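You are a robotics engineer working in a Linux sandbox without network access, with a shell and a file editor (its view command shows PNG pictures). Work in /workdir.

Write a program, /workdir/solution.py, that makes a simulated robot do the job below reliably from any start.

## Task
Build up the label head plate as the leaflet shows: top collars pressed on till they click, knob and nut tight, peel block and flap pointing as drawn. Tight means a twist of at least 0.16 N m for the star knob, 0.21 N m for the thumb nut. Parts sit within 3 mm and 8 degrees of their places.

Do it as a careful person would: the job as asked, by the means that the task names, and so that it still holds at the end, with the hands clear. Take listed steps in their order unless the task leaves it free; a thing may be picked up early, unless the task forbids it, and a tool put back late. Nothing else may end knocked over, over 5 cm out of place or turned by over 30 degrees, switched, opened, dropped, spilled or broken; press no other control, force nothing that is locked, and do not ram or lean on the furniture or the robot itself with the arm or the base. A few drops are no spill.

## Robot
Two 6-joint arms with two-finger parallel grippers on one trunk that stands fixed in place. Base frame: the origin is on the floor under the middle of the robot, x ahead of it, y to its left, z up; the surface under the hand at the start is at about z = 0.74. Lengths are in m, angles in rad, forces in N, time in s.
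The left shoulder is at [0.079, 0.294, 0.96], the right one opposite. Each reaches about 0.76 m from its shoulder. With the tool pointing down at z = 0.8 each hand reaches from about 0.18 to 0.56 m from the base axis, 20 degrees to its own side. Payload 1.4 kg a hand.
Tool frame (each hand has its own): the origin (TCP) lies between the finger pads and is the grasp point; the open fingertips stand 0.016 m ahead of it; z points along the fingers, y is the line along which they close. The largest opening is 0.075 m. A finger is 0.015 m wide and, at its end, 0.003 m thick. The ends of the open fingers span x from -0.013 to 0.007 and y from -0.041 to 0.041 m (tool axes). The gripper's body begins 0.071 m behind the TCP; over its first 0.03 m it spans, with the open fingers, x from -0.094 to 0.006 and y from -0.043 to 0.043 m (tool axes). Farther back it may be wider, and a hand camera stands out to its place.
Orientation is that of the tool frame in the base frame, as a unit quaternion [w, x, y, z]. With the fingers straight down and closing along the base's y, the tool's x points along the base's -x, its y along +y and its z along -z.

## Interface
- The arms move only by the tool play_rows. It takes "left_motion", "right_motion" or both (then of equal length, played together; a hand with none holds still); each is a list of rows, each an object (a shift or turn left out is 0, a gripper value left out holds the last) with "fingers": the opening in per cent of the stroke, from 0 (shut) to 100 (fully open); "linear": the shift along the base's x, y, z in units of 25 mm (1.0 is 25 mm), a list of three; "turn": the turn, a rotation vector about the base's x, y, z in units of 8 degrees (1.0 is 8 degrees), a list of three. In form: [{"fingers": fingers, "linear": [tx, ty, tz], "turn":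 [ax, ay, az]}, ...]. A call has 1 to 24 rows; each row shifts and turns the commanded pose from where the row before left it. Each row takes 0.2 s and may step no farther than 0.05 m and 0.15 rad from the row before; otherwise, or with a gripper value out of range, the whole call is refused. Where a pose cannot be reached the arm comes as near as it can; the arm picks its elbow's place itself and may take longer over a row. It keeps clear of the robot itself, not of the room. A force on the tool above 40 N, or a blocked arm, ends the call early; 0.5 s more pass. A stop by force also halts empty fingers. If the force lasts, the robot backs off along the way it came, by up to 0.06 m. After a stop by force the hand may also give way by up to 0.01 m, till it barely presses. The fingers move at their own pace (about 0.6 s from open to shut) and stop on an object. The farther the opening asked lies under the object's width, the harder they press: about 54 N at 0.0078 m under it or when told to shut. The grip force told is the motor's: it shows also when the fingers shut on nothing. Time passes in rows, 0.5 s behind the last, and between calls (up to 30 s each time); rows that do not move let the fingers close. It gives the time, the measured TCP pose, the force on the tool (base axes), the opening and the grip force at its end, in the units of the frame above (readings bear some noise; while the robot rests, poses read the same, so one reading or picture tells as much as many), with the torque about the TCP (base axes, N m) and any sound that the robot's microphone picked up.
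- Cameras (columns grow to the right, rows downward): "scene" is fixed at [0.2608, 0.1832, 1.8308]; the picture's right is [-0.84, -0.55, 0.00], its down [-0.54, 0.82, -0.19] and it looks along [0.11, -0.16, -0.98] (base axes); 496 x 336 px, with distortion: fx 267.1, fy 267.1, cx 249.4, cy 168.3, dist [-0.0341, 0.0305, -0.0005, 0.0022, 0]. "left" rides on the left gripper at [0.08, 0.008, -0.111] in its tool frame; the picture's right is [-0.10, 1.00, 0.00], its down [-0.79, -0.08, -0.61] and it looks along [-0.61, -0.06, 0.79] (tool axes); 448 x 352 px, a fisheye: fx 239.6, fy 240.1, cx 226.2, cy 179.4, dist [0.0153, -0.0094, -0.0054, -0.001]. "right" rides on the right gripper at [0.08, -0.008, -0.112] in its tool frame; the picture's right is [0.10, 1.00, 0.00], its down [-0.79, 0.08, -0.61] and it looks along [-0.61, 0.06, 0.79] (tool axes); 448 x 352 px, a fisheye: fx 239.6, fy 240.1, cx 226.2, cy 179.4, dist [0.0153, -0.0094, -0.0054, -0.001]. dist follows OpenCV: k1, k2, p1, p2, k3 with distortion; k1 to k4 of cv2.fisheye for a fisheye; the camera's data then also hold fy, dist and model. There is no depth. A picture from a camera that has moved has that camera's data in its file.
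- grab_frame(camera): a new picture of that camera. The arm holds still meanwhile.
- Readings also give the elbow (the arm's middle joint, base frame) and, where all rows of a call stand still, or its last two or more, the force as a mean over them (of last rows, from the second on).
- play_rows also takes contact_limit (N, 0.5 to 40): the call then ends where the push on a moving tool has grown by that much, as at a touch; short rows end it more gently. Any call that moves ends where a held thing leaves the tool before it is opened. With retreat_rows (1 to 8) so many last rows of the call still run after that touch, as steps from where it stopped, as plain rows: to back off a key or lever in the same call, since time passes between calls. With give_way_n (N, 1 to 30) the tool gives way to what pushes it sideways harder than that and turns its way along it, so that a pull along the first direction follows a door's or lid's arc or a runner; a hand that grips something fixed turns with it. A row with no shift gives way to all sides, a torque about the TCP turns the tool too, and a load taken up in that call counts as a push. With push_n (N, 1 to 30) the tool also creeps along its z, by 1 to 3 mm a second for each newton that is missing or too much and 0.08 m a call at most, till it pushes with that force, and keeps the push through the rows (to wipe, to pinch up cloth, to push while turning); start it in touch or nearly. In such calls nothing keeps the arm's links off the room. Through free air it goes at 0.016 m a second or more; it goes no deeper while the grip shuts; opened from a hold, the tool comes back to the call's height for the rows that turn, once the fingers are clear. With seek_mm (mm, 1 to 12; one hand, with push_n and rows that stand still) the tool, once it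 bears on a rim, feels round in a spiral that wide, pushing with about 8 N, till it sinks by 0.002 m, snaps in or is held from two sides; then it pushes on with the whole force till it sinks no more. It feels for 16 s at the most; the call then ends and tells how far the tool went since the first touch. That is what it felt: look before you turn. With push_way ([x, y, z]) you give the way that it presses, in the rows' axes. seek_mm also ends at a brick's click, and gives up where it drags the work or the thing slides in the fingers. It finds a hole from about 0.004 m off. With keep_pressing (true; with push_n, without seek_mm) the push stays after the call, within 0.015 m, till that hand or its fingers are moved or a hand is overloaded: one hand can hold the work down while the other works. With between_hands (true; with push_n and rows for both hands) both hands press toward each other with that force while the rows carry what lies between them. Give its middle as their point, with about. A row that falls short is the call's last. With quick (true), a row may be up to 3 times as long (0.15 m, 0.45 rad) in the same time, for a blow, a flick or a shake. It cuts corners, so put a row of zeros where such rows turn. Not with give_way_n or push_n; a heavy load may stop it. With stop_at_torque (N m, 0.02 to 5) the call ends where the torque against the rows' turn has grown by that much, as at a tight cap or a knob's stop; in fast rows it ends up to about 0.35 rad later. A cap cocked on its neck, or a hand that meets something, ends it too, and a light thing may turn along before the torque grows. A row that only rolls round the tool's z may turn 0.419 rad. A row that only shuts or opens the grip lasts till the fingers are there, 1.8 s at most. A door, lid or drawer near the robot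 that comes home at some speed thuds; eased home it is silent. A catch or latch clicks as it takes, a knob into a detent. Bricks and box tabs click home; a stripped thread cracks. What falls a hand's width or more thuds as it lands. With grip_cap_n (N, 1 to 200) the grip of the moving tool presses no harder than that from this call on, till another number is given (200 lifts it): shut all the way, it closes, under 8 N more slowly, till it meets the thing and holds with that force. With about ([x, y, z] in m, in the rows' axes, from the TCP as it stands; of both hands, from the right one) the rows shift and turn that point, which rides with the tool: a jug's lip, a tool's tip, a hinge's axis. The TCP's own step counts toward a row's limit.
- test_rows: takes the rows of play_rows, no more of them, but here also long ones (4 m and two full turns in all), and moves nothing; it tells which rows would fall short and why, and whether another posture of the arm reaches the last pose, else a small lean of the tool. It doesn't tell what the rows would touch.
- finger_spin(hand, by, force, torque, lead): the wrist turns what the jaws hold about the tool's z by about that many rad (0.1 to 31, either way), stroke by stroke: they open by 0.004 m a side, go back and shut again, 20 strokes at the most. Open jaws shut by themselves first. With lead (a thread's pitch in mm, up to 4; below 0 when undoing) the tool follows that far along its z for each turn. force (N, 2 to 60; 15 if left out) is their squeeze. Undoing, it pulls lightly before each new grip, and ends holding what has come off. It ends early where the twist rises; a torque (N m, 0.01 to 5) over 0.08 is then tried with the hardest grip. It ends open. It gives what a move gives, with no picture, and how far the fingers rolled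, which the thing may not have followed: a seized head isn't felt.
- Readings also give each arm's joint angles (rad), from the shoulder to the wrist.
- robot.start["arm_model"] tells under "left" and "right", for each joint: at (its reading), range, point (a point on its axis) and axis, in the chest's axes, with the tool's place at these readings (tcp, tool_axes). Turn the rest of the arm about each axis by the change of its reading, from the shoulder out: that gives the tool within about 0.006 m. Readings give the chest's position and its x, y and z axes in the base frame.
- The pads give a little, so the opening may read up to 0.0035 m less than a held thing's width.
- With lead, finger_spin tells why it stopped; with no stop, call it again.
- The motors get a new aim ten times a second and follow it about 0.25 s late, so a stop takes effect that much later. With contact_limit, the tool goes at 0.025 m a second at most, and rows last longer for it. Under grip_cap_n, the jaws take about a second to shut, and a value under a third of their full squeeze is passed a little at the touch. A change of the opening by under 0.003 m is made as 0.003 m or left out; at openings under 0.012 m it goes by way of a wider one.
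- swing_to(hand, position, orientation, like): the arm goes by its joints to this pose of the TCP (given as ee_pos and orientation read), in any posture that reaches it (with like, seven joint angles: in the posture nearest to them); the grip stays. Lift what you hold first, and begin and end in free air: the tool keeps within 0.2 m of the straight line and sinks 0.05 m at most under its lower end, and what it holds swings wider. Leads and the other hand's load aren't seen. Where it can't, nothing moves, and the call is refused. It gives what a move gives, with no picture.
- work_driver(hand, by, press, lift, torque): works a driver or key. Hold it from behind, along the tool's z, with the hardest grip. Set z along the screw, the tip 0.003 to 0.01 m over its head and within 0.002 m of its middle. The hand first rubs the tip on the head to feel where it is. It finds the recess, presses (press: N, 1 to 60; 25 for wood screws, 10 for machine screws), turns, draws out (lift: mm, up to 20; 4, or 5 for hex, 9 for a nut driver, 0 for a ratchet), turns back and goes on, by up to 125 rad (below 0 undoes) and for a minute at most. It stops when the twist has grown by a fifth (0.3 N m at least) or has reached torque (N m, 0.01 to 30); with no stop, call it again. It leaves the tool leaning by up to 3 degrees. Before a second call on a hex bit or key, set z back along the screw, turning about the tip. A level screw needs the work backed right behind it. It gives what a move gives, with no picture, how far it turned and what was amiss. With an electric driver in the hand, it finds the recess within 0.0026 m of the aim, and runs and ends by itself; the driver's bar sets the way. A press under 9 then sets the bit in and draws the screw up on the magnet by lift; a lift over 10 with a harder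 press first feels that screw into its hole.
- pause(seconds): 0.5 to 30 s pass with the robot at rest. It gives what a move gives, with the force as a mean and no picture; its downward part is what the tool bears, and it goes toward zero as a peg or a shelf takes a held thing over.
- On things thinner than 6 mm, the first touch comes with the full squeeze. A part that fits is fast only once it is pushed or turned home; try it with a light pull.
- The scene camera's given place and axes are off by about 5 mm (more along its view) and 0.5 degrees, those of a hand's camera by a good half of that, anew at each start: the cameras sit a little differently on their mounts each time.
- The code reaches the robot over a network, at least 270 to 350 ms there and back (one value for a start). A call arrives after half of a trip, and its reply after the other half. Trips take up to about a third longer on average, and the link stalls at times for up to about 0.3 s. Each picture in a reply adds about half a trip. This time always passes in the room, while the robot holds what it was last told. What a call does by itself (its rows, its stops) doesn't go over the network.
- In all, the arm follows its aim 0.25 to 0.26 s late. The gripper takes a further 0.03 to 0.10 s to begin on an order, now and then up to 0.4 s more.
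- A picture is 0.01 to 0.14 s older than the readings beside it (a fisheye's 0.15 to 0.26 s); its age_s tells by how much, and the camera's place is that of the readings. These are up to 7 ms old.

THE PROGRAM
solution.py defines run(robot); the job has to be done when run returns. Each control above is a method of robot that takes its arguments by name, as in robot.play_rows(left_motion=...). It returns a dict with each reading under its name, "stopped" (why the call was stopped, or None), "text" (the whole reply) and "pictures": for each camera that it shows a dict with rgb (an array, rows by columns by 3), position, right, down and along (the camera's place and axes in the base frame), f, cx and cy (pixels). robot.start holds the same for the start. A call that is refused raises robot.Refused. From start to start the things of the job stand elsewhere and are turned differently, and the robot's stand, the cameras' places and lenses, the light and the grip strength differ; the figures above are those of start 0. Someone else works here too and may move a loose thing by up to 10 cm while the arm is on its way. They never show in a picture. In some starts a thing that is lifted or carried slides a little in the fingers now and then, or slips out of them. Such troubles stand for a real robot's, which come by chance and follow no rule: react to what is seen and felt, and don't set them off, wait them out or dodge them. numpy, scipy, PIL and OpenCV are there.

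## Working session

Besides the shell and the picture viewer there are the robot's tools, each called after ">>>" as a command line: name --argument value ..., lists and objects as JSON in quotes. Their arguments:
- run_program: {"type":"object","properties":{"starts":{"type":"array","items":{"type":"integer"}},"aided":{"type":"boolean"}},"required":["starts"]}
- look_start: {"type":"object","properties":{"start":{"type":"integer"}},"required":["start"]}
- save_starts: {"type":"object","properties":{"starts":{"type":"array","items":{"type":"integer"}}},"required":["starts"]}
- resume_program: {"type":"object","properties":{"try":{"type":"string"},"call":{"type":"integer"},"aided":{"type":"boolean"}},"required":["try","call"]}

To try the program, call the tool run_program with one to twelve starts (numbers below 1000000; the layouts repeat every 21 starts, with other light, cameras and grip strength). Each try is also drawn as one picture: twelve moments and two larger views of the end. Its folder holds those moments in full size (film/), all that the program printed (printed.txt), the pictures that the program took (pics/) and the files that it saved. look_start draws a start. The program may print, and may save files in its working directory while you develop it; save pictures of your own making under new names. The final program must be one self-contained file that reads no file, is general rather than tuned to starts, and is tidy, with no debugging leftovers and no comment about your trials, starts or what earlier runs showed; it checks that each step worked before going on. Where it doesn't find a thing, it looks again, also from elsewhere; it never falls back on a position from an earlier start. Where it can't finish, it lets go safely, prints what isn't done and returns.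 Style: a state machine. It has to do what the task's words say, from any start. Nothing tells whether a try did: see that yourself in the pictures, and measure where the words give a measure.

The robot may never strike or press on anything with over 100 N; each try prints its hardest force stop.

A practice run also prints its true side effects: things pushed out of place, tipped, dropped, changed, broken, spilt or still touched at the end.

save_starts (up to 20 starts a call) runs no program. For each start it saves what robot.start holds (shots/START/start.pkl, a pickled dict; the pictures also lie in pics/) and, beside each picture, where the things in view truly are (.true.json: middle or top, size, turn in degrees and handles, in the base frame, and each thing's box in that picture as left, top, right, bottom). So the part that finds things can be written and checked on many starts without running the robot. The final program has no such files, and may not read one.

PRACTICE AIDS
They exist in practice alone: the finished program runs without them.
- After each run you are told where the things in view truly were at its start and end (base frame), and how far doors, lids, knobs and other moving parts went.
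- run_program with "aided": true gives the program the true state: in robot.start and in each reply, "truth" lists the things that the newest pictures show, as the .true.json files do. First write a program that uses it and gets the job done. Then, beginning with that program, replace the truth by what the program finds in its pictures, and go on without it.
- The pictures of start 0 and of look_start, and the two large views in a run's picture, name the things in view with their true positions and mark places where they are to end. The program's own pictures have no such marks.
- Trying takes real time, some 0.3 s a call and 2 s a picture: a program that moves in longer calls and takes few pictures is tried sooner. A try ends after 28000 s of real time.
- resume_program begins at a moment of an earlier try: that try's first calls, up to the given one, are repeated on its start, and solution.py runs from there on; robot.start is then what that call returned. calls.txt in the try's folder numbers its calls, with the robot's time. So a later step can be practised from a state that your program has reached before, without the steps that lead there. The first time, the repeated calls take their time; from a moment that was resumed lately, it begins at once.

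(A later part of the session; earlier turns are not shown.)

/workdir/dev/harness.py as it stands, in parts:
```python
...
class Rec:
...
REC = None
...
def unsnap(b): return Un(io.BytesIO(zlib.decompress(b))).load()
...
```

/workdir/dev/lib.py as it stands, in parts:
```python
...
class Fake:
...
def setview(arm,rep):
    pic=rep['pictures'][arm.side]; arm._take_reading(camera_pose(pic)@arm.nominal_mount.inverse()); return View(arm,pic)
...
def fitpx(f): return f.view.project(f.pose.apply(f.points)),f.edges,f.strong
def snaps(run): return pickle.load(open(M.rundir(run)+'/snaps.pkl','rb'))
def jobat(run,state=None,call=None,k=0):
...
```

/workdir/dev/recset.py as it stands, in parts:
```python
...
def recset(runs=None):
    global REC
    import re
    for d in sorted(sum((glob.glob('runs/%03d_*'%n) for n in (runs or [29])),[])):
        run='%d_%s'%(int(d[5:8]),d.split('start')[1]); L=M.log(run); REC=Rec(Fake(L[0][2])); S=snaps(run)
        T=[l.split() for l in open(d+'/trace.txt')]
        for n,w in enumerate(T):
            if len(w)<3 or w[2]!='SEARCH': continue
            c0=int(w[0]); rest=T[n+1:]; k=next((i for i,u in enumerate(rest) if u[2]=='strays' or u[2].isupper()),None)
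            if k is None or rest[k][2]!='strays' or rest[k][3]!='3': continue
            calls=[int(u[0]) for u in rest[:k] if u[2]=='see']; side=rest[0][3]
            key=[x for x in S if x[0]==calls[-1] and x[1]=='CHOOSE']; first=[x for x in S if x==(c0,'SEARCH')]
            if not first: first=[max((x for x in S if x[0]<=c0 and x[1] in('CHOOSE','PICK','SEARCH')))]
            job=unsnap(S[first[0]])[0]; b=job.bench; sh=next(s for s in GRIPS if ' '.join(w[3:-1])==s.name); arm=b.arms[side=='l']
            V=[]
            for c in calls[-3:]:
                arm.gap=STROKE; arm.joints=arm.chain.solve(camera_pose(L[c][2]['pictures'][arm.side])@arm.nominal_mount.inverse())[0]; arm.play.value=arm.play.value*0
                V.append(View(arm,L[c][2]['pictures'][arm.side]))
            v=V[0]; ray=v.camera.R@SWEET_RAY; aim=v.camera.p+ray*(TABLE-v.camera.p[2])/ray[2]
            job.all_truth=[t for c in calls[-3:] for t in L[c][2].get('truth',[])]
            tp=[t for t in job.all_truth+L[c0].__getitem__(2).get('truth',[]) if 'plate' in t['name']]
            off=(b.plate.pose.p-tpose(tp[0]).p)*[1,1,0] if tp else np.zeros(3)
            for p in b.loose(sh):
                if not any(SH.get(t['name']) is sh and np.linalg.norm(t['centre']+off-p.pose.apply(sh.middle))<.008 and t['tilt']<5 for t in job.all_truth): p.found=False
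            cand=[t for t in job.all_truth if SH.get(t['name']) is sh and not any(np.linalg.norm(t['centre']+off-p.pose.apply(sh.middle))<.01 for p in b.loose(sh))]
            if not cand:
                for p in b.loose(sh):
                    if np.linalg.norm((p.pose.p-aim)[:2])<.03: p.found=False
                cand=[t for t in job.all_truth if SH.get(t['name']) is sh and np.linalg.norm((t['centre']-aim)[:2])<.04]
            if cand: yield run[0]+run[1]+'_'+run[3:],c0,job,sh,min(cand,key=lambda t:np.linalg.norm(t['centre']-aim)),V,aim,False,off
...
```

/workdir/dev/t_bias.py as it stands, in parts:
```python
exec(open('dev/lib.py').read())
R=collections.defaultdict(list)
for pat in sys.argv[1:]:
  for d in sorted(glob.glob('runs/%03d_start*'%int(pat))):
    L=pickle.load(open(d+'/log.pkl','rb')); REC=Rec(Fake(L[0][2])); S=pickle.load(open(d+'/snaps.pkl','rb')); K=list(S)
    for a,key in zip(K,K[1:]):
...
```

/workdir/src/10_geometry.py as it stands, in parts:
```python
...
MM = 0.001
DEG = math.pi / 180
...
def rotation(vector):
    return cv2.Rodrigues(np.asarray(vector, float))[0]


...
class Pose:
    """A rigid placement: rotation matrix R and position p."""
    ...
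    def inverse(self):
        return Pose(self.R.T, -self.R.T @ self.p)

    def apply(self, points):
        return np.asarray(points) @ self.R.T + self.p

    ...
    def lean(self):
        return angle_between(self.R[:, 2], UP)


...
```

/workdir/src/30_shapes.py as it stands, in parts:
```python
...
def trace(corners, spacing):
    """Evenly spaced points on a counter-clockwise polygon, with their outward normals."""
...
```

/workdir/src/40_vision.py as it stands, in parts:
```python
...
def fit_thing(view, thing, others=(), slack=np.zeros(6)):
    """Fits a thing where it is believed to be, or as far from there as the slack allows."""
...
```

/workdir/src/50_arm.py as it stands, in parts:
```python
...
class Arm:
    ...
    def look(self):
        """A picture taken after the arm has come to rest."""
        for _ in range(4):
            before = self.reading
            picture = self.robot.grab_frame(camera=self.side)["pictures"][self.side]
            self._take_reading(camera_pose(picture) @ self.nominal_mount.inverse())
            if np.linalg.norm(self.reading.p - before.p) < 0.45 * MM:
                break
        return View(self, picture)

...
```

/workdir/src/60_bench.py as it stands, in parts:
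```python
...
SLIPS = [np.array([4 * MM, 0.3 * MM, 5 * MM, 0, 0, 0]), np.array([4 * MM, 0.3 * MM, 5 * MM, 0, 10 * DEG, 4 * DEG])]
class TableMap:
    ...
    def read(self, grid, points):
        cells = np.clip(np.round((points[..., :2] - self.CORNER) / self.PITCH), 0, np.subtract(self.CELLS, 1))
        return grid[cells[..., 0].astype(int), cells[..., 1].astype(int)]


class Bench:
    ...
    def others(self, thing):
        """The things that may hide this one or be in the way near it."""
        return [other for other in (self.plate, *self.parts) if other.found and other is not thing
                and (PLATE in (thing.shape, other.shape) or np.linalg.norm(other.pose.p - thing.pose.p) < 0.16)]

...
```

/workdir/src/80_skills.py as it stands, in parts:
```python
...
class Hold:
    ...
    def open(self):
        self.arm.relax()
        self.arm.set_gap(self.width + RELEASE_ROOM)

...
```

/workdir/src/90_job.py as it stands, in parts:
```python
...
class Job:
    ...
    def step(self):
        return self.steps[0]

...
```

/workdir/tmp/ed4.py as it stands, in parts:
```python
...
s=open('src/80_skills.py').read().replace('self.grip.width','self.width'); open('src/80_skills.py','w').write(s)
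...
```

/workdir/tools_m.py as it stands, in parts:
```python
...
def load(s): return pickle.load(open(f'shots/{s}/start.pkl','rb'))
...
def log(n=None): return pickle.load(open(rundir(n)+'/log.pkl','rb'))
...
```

```bash
cd /workdir; cat > dev/t_block.py <<'E'
exec(open('dev/lib.py').read())
np.set_printoptions(precision=1)
name=sys.argv[1]
for pat in sys.argv[2:]:
  for d in sorted(glob.glob('runs/%03d_start*'%int(pat))):
    if not os.path.exists(d+'/snaps.pkl'): continue
    L=pickle.load(open(d+'/log.pkl','rb')); REC=Rec(Fake(L[0][2])); S=pickle.load(open(d+'/snaps.pkl','rb')); K=list(S)
    T=open(d+'/trace.txt').read()
    for key in K:
        if key[1] not in('LIFT','CARRY','INSERT','SEAT','RELEASE'): continue
        if not any(l.split()[0]==str(key[0]) and (key[1]+' '+name) in l for l in T.split('\n') if l): continue
        try: job=unsnap(S[key])[0]
        except Exception as e: print(d,'bad'); break
        h=job.hold; v=h.part.variable.value; pl=job.bench.plate.pose
        y=v.R[:,1]*np.sign(v.R[1,1])
        q=pl.inverse()@h.part.pose
        print(d[6:].replace('_start','_'),key[0],'%-7s'%key[1],'side normal in tool: yaw %.1f roll %.1f'%(y[0]/DEG,y[2]/DEG),'pitch %.1f'%(math.asin(v.R[2,0])/DEG),'grip',v.apply(h.grip.point)*1e3, ('| on plate %s yaw %.1f lean(along %.1f, across %.1f)'%((q.apply(h.grip.point*[1,1,0])-h.step.place-h.grip.point*[1,1,0])*1e3,q.yaw/DEG,q.R[0,2]/DEG,q.R[1,2]/DEG)) if key[1] in('SEAT','RELEASE') else '')
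E
python dev/t_block.py peel 27 30 31
```

```text
27_1 625 CARRY   side normal in tool: yaw 0.2 roll 0.1 pitch -0.0 grip [0.2 0.2 9.5] 
27_1 628 INSERT  side normal in tool: yaw 0.1 roll 0.3 pitch -0.1 grip [0.2 0.3 9.5] 
27_1 642 INSERT  side normal in tool: yaw 0.2 roll 0.3 pitch -0.1 grip [0.5 0.3 9.1] 
27_1 650 SEAT    side normal in tool: yaw 0.2 roll 0.3 pitch -0.1 grip [0.5 0.3 9.2] | on plate [ 0.3 -0.6 18.9] yaw -0.0 lean(along 0.2, across -0.2)
27_1 651 RELEASE side normal in tool: yaw 0.2 roll 0.3 pitch -0.1 grip [0.5 0.3 9.2] | on plate [ 0.6 -0.4  2.1] yaw -0.0 lean(along 0.0, across -0.2)
27_4 704 CARRY   side normal in tool: yaw 0.1 roll 0.1 pitch -0.2 grip [ 1.3  0.3 10.7] 
27_4 708 INSERT  side normal in tool: yaw 0.1 roll 0.1 pitch -0.1 grip [ 1.4  0.3 10.7] 
27_4 722 INSERT  side normal in tool: yaw -0.0 roll 0.1 pitch -0.3 grip [ 1.8  0.3 10.1] 
27_4 730 SEAT    side normal in tool: yaw 0.0 roll 0.1 pitch -0.3 grip [ 1.8  0.3 10.1] | on plate [ 1.   0.7 17.3] yaw -0.0 lean(along 0.2, across -0.1)
27_4 731 RELEASE side normal in tool: yaw 0.0 roll 0.1 pitch -0.3 grip [ 1.8  0.3 10.1] | on plate [0.2 0.3 1.1] yaw -0.0 lean(along 0.2, across -0.1)
27_8 738 CARRY   side normal in tool: yaw 0.9 roll -0.2 pitch -0.0 grip [ 0.6  0.2 10.9] 
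27_8 743 INSERT  side normal in tool: yaw 0.8 roll -0.2 pitch -0.1 grip [ 0.7  0.2 10.7] 
27_8 757 SEAT    side normal in tool: yaw 0.7 roll -0.3 pitch -0.3 grip [ 1.   0.1 10.1] | on plate [ 0.1  0.1 21.5] yaw 0.2 lean(along 0.0, across 0.2)
27_8 758 RELEASE side normal in tool: yaw 0.7 roll -0.3 pitch -0.3 grip [ 1.   0.1 10.1] | on plate [-0.3 -0.2  1.8] yaw 0.2 lean(along 0.2, across 0.3)
30_1 478 LIFT    side normal in tool: yaw -0.3 roll 0.3 pitch 0.0 grip [ 0.6 -0.   7.5] 
30_11 395 LIFT    side normal in tool: yaw -0.1 roll 0.1 pitch -0.1 grip [ 2.2 -0.   9.3] 
30_6 374 LIFT    side normal in tool: yaw -0.1 roll -0.3 pitch 0.1 grip [ 0.1  0.  11. ] 
30_7 565 LIFT    side normal in tool: yaw -0.3 roll -0.0 pitch 0.1 grip [ 0.5 -0.   8.6] 
31_14 875 LIFT    side normal in tool: yaw -0.2 roll 0.4 pitch -0.0 grip [-0.6 -0.   7. ] 
31_14 878 CARRY   side normal in tool: yaw -0.1 roll 0.3 pitch -0.0 grip [-0.7  0.1  7.6] 
31_14 882 INSERT  side normal in tool: yaw -0.1 roll 0.3 pitch 0.0 grip [-2.  -0.   6.3] 
31_14 889 INSERT  side normal in tool: yaw -0.1 roll 0.3 pitch 0.0 grip [-2.3 -0.1  6.6] 
31_14 897 INSERT  side normal in tool: yaw -0.1 roll 0.5 pitch 0.1 grip [-2.4 -0.2  6.7] 
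31_14 905 INSERT  side normal in tool: yaw -0.1 roll 0.5 pitch 0.1 grip [-2.4 -0.2  6.7] 
31_14 913 INSERT  side normal in tool: yaw -0.0 roll 0.5 pitch 0.1 grip [-2.4 -0.2  6.7] 
31_14 931 LIFT    side normal in tool: yaw 0.3 roll -0.1 pitch -0.3 grip [ 0.4  0.  10.5] 
31_14 934 CARRY   side normal in tool: yaw -0.0 roll -0.1 pitch -0.3 grip [-0.1 -0.  10.6] 
31_14 938 INSERT  side normal in tool: yaw -1.0 roll -1.9 pitch 8.6 grip [-0.2  0.5 14.6] 
31_14 952 INSERT  side normal in tool: yaw -1.0 roll -2.0 pitch 8.6 grip [-1.2  0.7 15.6] 
31_14 960 INSERT  side normal in tool: yaw -0.9 roll -2.0 pitch 8.6 grip [-1.4  0.7 15.8] 
31_14 968 INSERT  side normal in tool: yaw -0.9 roll -1.9 pitch 8.6 grip [-1.5  0.7 15.9] 
31_14 976 INSERT  side normal in tool: yaw -0.9 roll -2.0 pitch 8.6 grip [-1.5  0.8 15.9] 
31_14 993 LIFT    side normal in tool: yaw 0.1 roll 0.1 pitch -0.1 grip [ 0.6  0.  10.3] 
31_14 996 CARRY   side normal in tool: yaw 0.4 roll 0.1 pitch -0.1 grip [ 0.3 -0.  10.2] 
31_14 1000 INSERT  side normal in tool: yaw 0.4 roll 0.1 pitch -0.1 grip [0.5 0.1 9.9] 
31_14 1007 INSERT  side normal in tool: yaw 0.4 roll 0.1 pitch -0.1 grip [ 0.8 -0.   9.5] 
31_14 1015 INSERT  side normal in tool: yaw 0.5 roll 0.2 pitch -0.1 grip [ 0.9 -0.   9.4] 
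31_14 1023 INSERT  side normal in tool: yaw 0.5 roll 0.2 pitch -0.1 grip [ 1.  -0.   9.3] 
31_14 1031 SEAT    side normal in tool: yaw 0.5 roll 0.2 pitch -0.1 grip [ 0.9 -0.   9.3] | on plate [-1.7 -1.6 20.5] yaw -0.1 lean(along 0.3, across 0.4)
31_14 1032 RELEASE side normal in tool: yaw 0.5 roll 0.2 pitch -0.1 grip [ 0.9 -0.   9.3] | on plate [-1.5 -0.5 -0. ] yaw -0.1 lean(along 0.3, across 0.2)
31_15 684 LIFT    side normal in tool: yaw 0.1 roll 0.2 pitch -0.1 grip [-0.6  0.   8.9] 
31_15 687 CARRY   side normal in tool: yaw -0.4 roll 0.8 pitch 3.1 grip [-1.2  0.4 11.9] 
31_15 691 INSERT  side normal in tool: yaw -0.0 roll 0.7 pitch 2.8 grip [-0.9  0.4 11.4] 
31_15 705 SEAT    side normal in tool: yaw 0.0 roll 0.6 pitch 2.8 grip [-0.1  0.4 10.6] | on plate [ 0.3 -1.  20.2] yaw 0.3 lean(along -0.2, across -0.0)
31_15 706 RELEASE side normal in tool: yaw 0.0 roll 0.6 pitch 2.8 grip [-0.1  0.4 10.6] | on plate [ 0.9 -1.   0.9] yaw 0.2 lean(along -0.3, across -0.0)
31_16 651 LIFT    side normal in tool: yaw 0.2 roll 0.1 pitch 0.0 grip [0.2 0.  8.7] 
31_16 654 CARRY   side normal in tool: yaw -0.1 roll 0.2 pitch 0.1 grip [ 1.9 -0.1  9.1] 
31_16 657 INSERT  side normal in tool: yaw -0.2 roll 0.2 pitch 0.1 grip [ 2.1 -0.1  8.8] 
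31_16 671 SEAT    side normal in tool: yaw -0.2 roll 0.2 pitch 0.1 grip [ 2.5 -0.2  8. ] | on plate [-0.4  0.3 21.2] yaw 0.3 lean(along -0.1, across -0.2)
31_16 672 RELEASE side normal in tool: yaw -0.2 roll 0.2 pitch 0.1 grip [ 2.5 -0.2  8. ] | on plate [-0.2 -0.1  0.2] yaw 0.1 lean(along -0.0, across -0.3)
31_17 659 LIFT    side normal in tool: yaw -0.1 roll -0.2 pitch -0.0 grip [1.3 0.  9.3] 
31_17 662 CARRY   side normal in tool: yaw 0.8 roll -0.3 pitch -0.1 grip [-0.4  0.7  8.7] 
31_17 665 INSERT  side normal in tool: yaw 0.7 roll -0.2 pitch -0.2 grip [-0.5  0.7  8.7] 
31_17 672 INSERT  side normal in tool: yaw 0.6 roll -0.1 pitch -0.3 grip [-0.5  0.6  8.3] 
31_17 688 SEAT    side normal in tool: yaw 0.4 roll -0.2 pitch -0.5 grip [-0.5  0.5  7.9] | on plate [ 0.6 -0.8 17.5] yaw 0.1 lean(along -0.1, across 0.3)
31_17 689 RELEASE side normal in tool: yaw 0.4 roll -0.2 pitch -0.5 grip [-0.5  0.5  7.9] | on plate [ 0.9 -0.1 -0.3] yaw 0.1 lean(along -0.0, across -0.3)
31_18 656 LIFT    side normal in tool: yaw 0.3 roll 0.2 pitch -0.1 grip [-0.2 -0.   7.8] 
31_18 659 CARRY   side normal in tool: yaw 0.4 roll 0.3 pitch -0.1 grip [-0.9  0.1  7.2] 
31_18 663 INSERT  side normal in tool: yaw 0.3 roll 0.4 pitch -0.3 grip [-0.8  0.3  7.2] 
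31_18 670 INSERT  side normal in tool: yaw 0.3 roll 0.4 pitch -0.3 grip [-0.8  0.3  7.1] 
31_18 678 INSERT  side normal in tool: yaw 0.3 roll 0.4 pitch -0.3 grip [-0.8  0.3  7. ] 
31_18 694 SEAT    side normal in tool: yaw 0.3 roll 0.4 pitch -0.2 grip [-0.8  0.3  7.1] | on plate [-0.4 -1.8 14.9] yaw -0.1 lean(along 0.3, across 0.0)
31_18 695 RELEASE side normal in tool: yaw 0.3 roll 0.4 pitch -0.2 grip [-0.8  0.3  7.1] | on plate [-0.8 -1.3 -0. ] yaw -0.1 lean(along 0.1, across 0.2)
31_19 625 LIFT    side normal in tool: yaw -0.0 roll -0.3 pitch 0.0 grip [ 0.1  0.  10.2] 
31_19 628 CARRY   side normal in tool: yaw -0.2 roll -0.3 pitch 0.0 grip [-1.  -0.1  9.6] 
31_19 631 INSERT  side normal in tool: yaw -0.2 roll -0.3 pitch 0.2 grip [-1.2 -0.1  9.9] 
31_19 642 SEAT    side normal in tool: yaw -0.2 roll -0.3 pitch 0.1 grip [-1.4 -0.1 10.1] | on plate [ 0.3 -0.5 21.8] yaw 0.1 lean(along 0.1, across -0.1)
31_19 643 RELEASE side normal in tool: yaw -0.2 roll -0.3 pitch 0.1 grip [-1.4 -0.1 10.1] | on plate [ 0.  -0.1  0.8] yaw 0.1 lean(along 0.0, across -0.2)
```

```bash
cd /workdir; cat dev/t_slide.py; cat > dev/t_slip2.py <<'E'
exec(open('dev/lib.py').read())
rng=np.random.default_rng(0); OUT=[]
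for pat in sys.argv[1:]:
  for d in sorted(glob.glob('runs/%03d_start*'%int(pat))):
    L=pickle.load(open(d+'/log.pkl','rb')); REC=Rec(Fake(L[0][2])); S=pickle.load(open(d+'/snaps.pkl','rb')); K=list(S)
    for i,key in enumerate(K):
        if key[1]!='LIFT': continue
        end=next((k[0] for k in K[i+1:] if k[1] not in('CARRY','INSERT')),None)
        if end is None: continue
        pics=[c for c in range(key[0],end+1) if L[c][0]=='grab_frame' and L[c+1][0]!='grab_frame'][:4]
        for n,c in enumerate(pics):
          for kind,(sh,ro) in dict(none=(0,0),slide3=(3,0),slide7=(7,0),rot=(3,10)).items():
            if kind!='none' and n>1: continue
            job=unsnap(S[key])[0]; b=job.bench; p=job.hold.part; arm=job.hold.arm
            if job.hold.tipped: continue
            v=setview(arm,L[c][2]); true=p.variable.value
            a=rng.normal(0,.5); tw=np.r_[-np.sin(a)*sh*MM,0,-np.cos(a)*sh*MM,0,ro*DEG*rng.choice([-1,1]),0]
            g=true.apply(job.hold.grip.point); p.variable.value=Pose(rotation(tw[3:])@true.R,g+rotation(tw[3:])@(true.p-g)+tw[:3])
            F=[fit_thing(v,p,b.others(p),w) for w in [np.zeros(6)]+SLIPS]; LASTFIT.clear()
            row=[]
            for f in F:
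                e=true.inverse()@arm.mount.value@f.pose
                row+=[f.quality,f.surprise,np.linalg.norm(e.p[:2])*1e3,e.p[2]*1e3,e.lean/DEG]
            OUT.append((d[6:].replace('_start','_'),c,n,p.shape.name,kind,np.array(row)))
pickle.dump(OUT,open('tmp/slip%s.pkl'%sys.argv[1],'wb'))
E
(timeout 560 python dev/t_slip2.py 31 &  timeout 560 python dev/t_slip2.py 28; wait) 2>&1 | tail -5; ls -la tmp/slip*
```

```text
exec(open('dev/lib.py').read())
for d in sorted(glob.glob('runs/031_*')):
    run='31_'+d.split('start')[1]; L=M.log(run); REC=Rec(Fake(L[0][2])); S=snaps(run); first=None
    for key in sorted(S,key=lambda k:k[0]):
        if key[1] not in('LIFT','CARRY','INSERT','SEAT'): continue
        job=unsnap(S[key])[0]; h=job.hold
        if not h: continue
        v=h.part.variable.value
        if key[1]=='LIFT': first=v; shown=False; continue
        if first is None: continue
        tw=first.twist_to(v); g=(v.apply(h.grip.point)-first.apply(h.grip.point))*1e3
        if (np.linalg.norm(g)>1.8 or abs(tw[4])>2.5*DEG) and not shown: print(run,key,h.part.shape.name,g.round(1),(tw[3:]/DEG).round(1)); shown=True
-rw-r--r-- 1 agent agent      5 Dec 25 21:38 tmp/slip28.pkl
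-rw-r--r-- 1 agent agent 162907 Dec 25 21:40 tmp/slip31.pkl
```

```bash
cd /workdir; python - <<'E'
import pickle, numpy as np, collections
np.set_printoptions(precision=2,suppress=True,linewidth=200)
O=pickle.load(open('tmp/slip31.pkl','rb'))
R=collections.defaultdict(list)
for run,c,n,sh,kind,r in O: R[sh,kind].append(r)
for k in sorted(R):
    v=np.array(R[k]); gain=np.maximum(v[:,5],v[:,10])-v[:,0]
    print('%-15s %-7s n%3d'%(*k,len(v)),'q0',np.percentile(v[:,0],[2,10,50,90]),'s0',np.percentile(v[:,1],[10,50,90,99]),'gain',np.percentile(gain,[10,50,90,98]),'errxy fit0',np.percentile(v[:,2],[50,90]),'fit1',np.percentile(v[:,7],[50,90]),'fit2',np.percentile(v[:,12],[50,90]),'lean2',np.percentile(v[:,14],[50,90]))
print()
for run,c,n,sh,kind,r in O:
    if kind=='none' and (r[0]<0.8 or r[1]>4) and (max(r[5],r[10])-r[0]>0.15 or r[1]>4): print(run,c,n,sh,r[:5],r[5:10],r[10:])
E
```

```text
clamp disc      none    n 24 q0 [0.57 0.73 0.87 0.95] s0 [1.03 1.46 1.91 2.07] gain [-0.17 -0.05  0.1   0.18] errxy fit0 [1.06 1.91] fit1 [6.37 8.22] fit2 [2.24 8.  ] lean2 [ 8.38 10.85]
clamp disc      rot     n 12 q0 [0.36 0.37 0.65 0.81] s0 [1.21 2.5  2.86 2.98] gain [-0.01  0.06  0.38  0.46] errxy fit0 [1.   1.59] fit1 [6.4  8.48] fit2 [2.98 6.96] lean2 [10.08 11.71]
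clamp disc      slide3  n 12 q0 [0.36 0.37 0.39 0.9 ] s0 [0.6  1.38 1.8  1.89] gain [0.02 0.38 0.48 0.55] errxy fit0 [0.73 1.44] fit1 [4.33 7.16] fit2 [3.27 6.69] lean2 [ 9.98 15.2 ]
clamp disc      slide7  n 12 q0 [0.17 0.22 0.38 0.44] s0 [0.41 1.42 1.99 2.69] gain [0.03 0.32 0.55 0.75] errxy fit0 [0.9  1.87] fit1 [2.46 7.19] fit2 [1.76 4.86] lean2 [10.4  14.76]
clip-on collar  none    n 80 q0 [0.58 0.65 0.74 0.79] s0 [0.42 0.85 1.23 1.51] gain [0.   0.03 0.1  0.15] errxy fit0 [0.66 1.32] fit1 [1.09 2.04] fit2 [1.15 2.41] lean2 [3.16 9.69]
clip-on collar  rot     n 40 q0 [0.37 0.42 0.64 0.77] s0 [1.   1.9  3.07 3.45] gain [0.01 0.11 0.32 0.4 ] errxy fit0 [2.02 4.26] fit1 [2.25 4.27] fit2 [1.49 2.69] lean2 [ 3.79 14.41]
clip-on collar  slide3  n 40 q0 [0.31 0.44 0.7  0.78] s0 [0.88 1.56 2.41 3.08] gain [0.01 0.07 0.2  0.43] errxy fit0 [1.54 2.31] fit1 [1.36 2.09] fit2 [1.33 2.45] lean2 [ 3.46 11.03]
clip-on collar  slide7  n 40 q0 [0.19 0.23 0.5  0.68] s0 [0.59 1.25 2.44 3.03] gain [0.   0.26 0.51 0.59] errxy fit0 [2.43 5.87] fit1 [1.34 2.28] fit2 [1.36 2.51] lean2 [ 3.56 13.77]
drive roller    none    n 24 q0 [0.89 0.91 0.95 0.97] s0 [0.7  1.22 2.69 2.74] gain [-0.01  0.    0.03  0.07] errxy fit0 [0.71 1.6 ] fit1 [0.76 1.61] fit2 [0.71 1.47] lean2 [0.92 1.57]
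drive roller    rot     n 12 q0 [0.21 0.27 0.38 0.74] s0 [0.95 2.09 3.17 5.08] gain [0.24 0.55 0.67 0.7 ] errxy fit0 [2.79 4.59] fit1 [0.93 1.48] fit2 [0.72 1.46] lean2 [1.04 1.81]
drive roller    slide3  n 12 q0 [0.59 0.61 0.91 0.93] s0 [2.22 3.07 4.35 4.55] gain [0.   0.06 0.31 0.34] errxy fit0 [0.95 1.42] fit1 [0.76 1.57] fit2 [0.72 1.46] lean2 [1.04 1.8 ]
drive roller    slide7  n 12 q0 [0.06 0.07 0.11 0.53] s0 [0.2  0.9  1.99 3.89] gain [0.42 0.84 0.88 0.88] errxy fit0 [2.86 5.89] fit1 [0.76 1.57] fit2 [0.72 1.46] lean2 [1.04 1.58]
flap            none    n 25 q0 [0.66 0.7  0.87 0.95] s0 [0.92 1.72 2.26 2.65] gain [-0.02  0.03  0.14  0.17] errxy fit0 [0.51 1.18] fit1 [0.76 1.16] fit2 [0.87 1.71] lean2 [1.54 4.71]
flap            rot     n 13 q0 [0.34 0.42 0.52 0.74] s0 [0.87 1.98 3.11 3.83] gain [0.08 0.29 0.5  0.59] errxy fit0 [2.64 4.09] fit1 [2.2 5.1] fit2 [0.67 3.16] lean2 [ 3.32 19.05]
flap            slide3  n 13 q0 [0.72 0.74 0.88 0.92] s0 [0.84 1.88 2.7  2.95] gain [-0.02  0.02  0.08  0.19] errxy fit0 [0.61 1.3 ] fit1 [0.41 1.42] fit2 [1.01 3.14] lean2 [1.86 6.85]
flap            slide7  n 13 q0 [0.1  0.13 0.55 0.76] s0 [0.33 2.15 2.73 2.91] gain [0.05 0.26 0.73 0.78] errxy fit0 [1.62 3.86] fit1 [0.87 4.88] fit2 [1.19 3.31] lean2 [ 3.28 16.05]
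flat collar     none    n 72 q0 [0.82 0.88 0.93 0.96] s0 [0.58 1.06 1.84 3.9 ] gain [0.   0.   0.02 0.05] errxy fit0 [0.7  1.27] fit1 [0.72 1.53] fit2 [0.78 1.86] lean2 [ 2.56 26.16]
flat collar     rot     n 36 q0 [0.2  0.28 0.53 0.73] s0 [1.63 3.09 3.68 4.74] gain [0.07 0.35 0.58 0.64] errxy fit0 [1.34 3.42] fit1 [2.93 7.18] fit2 [0.89 2.11] lean2 [ 3.39 24.43]
flat collar     slide3  n 36 q0 [0.8  0.86 0.92 0.96] s0 [1.14 2.25 4.42 4.67] gain [0.   0.01 0.04 0.05] errxy fit0 [0.86 1.76] fit1 [0.74 1.55] fit2 [0.74 1.84] lean2 [ 2.22 19.21]
flat collar     slide7  n 36 q0 [0.09 0.2  0.46 0.94] s0 [0.78 2.02 3.31 3.95] gain [0.01 0.47 0.74 0.85] errxy fit0 [1.83 3.89] fit1 [0.75 1.64] fit2 [0.76 1.8 ] lean2 [2.05 2.73]
guide roller    none    n 72 q0 [0.65 0.74 0.86 0.95] s0 [0.22 0.56 1.04 1.3 ] gain [0.   0.01 0.06 0.08] errxy fit0 [0.27 0.94] fit1 [0.34 1.2 ] fit2 [0.51 1.54] lean2 [2.35 3.  ]
guide roller    rot     n 36 q0 [0.19 0.27 0.42 0.7 ] s0 [0.54 1.13 2.11 2.77] gain [0.14 0.4  0.65 0.69] errxy fit0 [2.51 3.96] fit1 [1.85 5.34] fit2 [0.61 1.52] lean2 [2.35 3.43]
guide roller    slide3  n 36 q0 [0.11 0.23 0.82 0.96] s0 [0.55 1.92 3.4  4.43] gain [-0.    0.05  0.59  0.79] errxy fit0 [0.68 1.64] fit1 [0.37 1.38] fit2 [0.47 1.58] lean2 [2.36 3.26]
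guide roller    slide7  n 36 q0 [0.09 0.13 0.36 0.58] s0 [0.4  0.73 1.85 2.65] gain [0.11 0.38 0.76 0.81] errxy fit0 [3.19 4.56] fit1 [0.45 3.9 ] fit2 [0.6  5.88] lean2 [2.62 8.08]
peel block      none    n 32 q0 [0.53 0.61 0.7  0.77] s0 [0.95 2.12 2.85 3.41] gain [-0.11 -0.    0.13  0.18] errxy fit0 [1.28 1.95] fit1 [1.79 3.3 ] fit2 [2.2  4.35] lean2 [3.31 7.25]
peel block      rot     n 16 q0 [0.3  0.37 0.52 0.63] s0 [1.31 2.46 3.42 3.7 ] gain [0.06 0.25 0.41 0.45] errxy fit0 [1.78 3.81] fit1 [1.73 3.71] fit2 [2.46 3.74] lean2 [ 2.98 14.84]
peel block      slide3  n 16 q0 [0.46 0.5  0.66 0.74] s0 [1.29 2.22 3.61 4.02] gain [0.01 0.11 0.32 0.38] errxy fit0 [1.39 1.94] fit1 [1.57 3.  ] fit2 [2.38 3.13] lean2 [3.02 7.3 ]
peel block      slide7  n 16 q0 [0.22 0.29 0.45 0.63] s0 [1.02 1.37 2.86 4.13] gain [0.09 0.35 0.5  0.53] errxy fit0 [2.4  5.35] fit1 [2.12 4.2 ] fit2 [2.45 3.43] lean2 [ 3.13 15.02]
star knob       none    n 24 q0 [0.66 0.71 0.83 0.91] s0 [0.71 1.29 3.78 4.83] gain [0.   0.   0.05 0.12] errxy fit0 [0.44 1.4 ] fit1 [0.4 2.1] fit2 [1.04 1.59] lean2 [2.48 3.69]
star knob       rot     n 12 q0 [0.14 0.29 0.61 0.68] s0 [1.73 2.54 3.43 4.36] gain [0.11 0.22 0.49 0.67] errxy fit0 [3.39 4.63] fit1 [4.24 5.45] fit2 [1.29 4.52] lean2 [ 2.09 25.18]
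star knob       slide3  n 12 q0 [0.5  0.66 0.84 0.91] s0 [0.93 2.16 3.76 3.89] gain [-0.01  0.01  0.08  0.26] errxy fit0 [0.47 1.41] fit1 [0.43 1.3 ] fit2 [1.11 1.47] lean2 [2.07 3.09]
star knob       slide7  n 12 q0 [0.18 0.2  0.29 0.83] s0 [1.24 1.95 3.79 4.06] gain [0.02 0.53 0.64 0.66] errxy fit0 [1.87 3.2 ] fit1 [0.43 1.32] fit2 [1.1  1.37] lean2 [2.11 3.07]
thumb nut       none    n 24 q0 [0.69 0.78 0.87 0.93] s0 [0.86 1.13 1.63 1.75] gain [-0.02  0.02  0.06  0.1 ] errxy fit0 [0.91 1.42] fit1 [1.22 1.95] fit2 [0.67 1.76] lean2 [1.73 2.71]
thumb nut       rot     n 12 q0 [0.27 0.31 0.46 0.55] s0 [0.89 1.36 2.08 2.48] gain [0.21 0.45 0.54 0.58] errxy fit0 [2.25 4.3 ] fit1 [4.81 7.83] fit2 [0.94 2.28] lean2 [1.71 2.72]
thumb nut       slide3  n 12 q0 [0.26 0.31 0.85 0.92] s0 [0.7  1.65 2.77 3.19] gain [0.   0.06 0.59 0.62] errxy fit0 [1.31 2.01] fit1 [1.16 2.  ] fit2 [0.65 1.85] lean2 [1.44 2.8 ]
thumb nut       slide7  n 12 q0 [0.12 0.2  0.31 0.88] s0 [0.36 1.36 2.07 2.24] gain [0.04 0.35 0.65 0.8 ] errxy fit0 [2.34 3.29] fit1 [1.33 8.15] fit2 [1.46 4.62] lean2 [ 2.15 18.58]

31_14 442 0 clip-on collar [ 0.67  0.67  0.12 -0.78  0.02] [ 0.75  0.6   0.91 -2.62  0.  ] [0.83 1.04 0.32 0.43 8.92]
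31_14 550 0 clip-on collar [ 0.64  0.84  1.05 -1.36  0.01] [ 0.66  0.51  1.43 -2.16  0.  ] [0.81 1.18 1.18 0.5  9.56]
31_14 938 1 peel block [ 0.53  0.66  0.41 -0.18  0.01] [ 0.55  0.36  0.46 -0.91  0.  ] [ 0.74  2.3   2.42 -0.39  8.99]
31_15 687 0 peel block [ 0.63  0.95  1.03 -1.5   0.07] [ 0.66  0.74  1.29 -2.17  0.  ] [ 0.79  0.94  1.57 -1.92  3.31]
31_15 914 1 flap [0.69 1.42 0.51 0.99 0.05] [0.8  1.11 0.77 3.46 0.01] [0.85 1.24 0.92 3.98 1.54]
31_16 495 3 clamp disc [ 0.58  1.52  0.91 -0.38  0.04] [ 0.65  2.3   6.35 -9.2   0.02] [ 0.8   1.31  1.06 -1.63  9.83]
31_16 835 0 flap [0.76 0.52 0.16 0.31 0.01] [0.74 0.39 0.19 0.47 0.  ] [ 0.95  1.68  0.71 -1.81  3.32]
31_18 531 1 star knob [0.7  4.62 1.65 0.44 0.04] [0.6  2.44 3.42 2.57 0.02] [ 0.79  1.82  1.06 -0.05  2.08]
31_18 534 2 star knob [0.78 4.79 1.51 0.02 0.15] [0.65 3.27 2.45 1.02 0.11] [ 0.81  1.93  0.28 -0.89  3.31]
31_18 537 3 star knob [0.8  4.84 1.55 0.06 0.15] [0.66 3.56 2.49 1.12 0.13] [ 0.83  1.89  0.21 -1.06  3.54]
```

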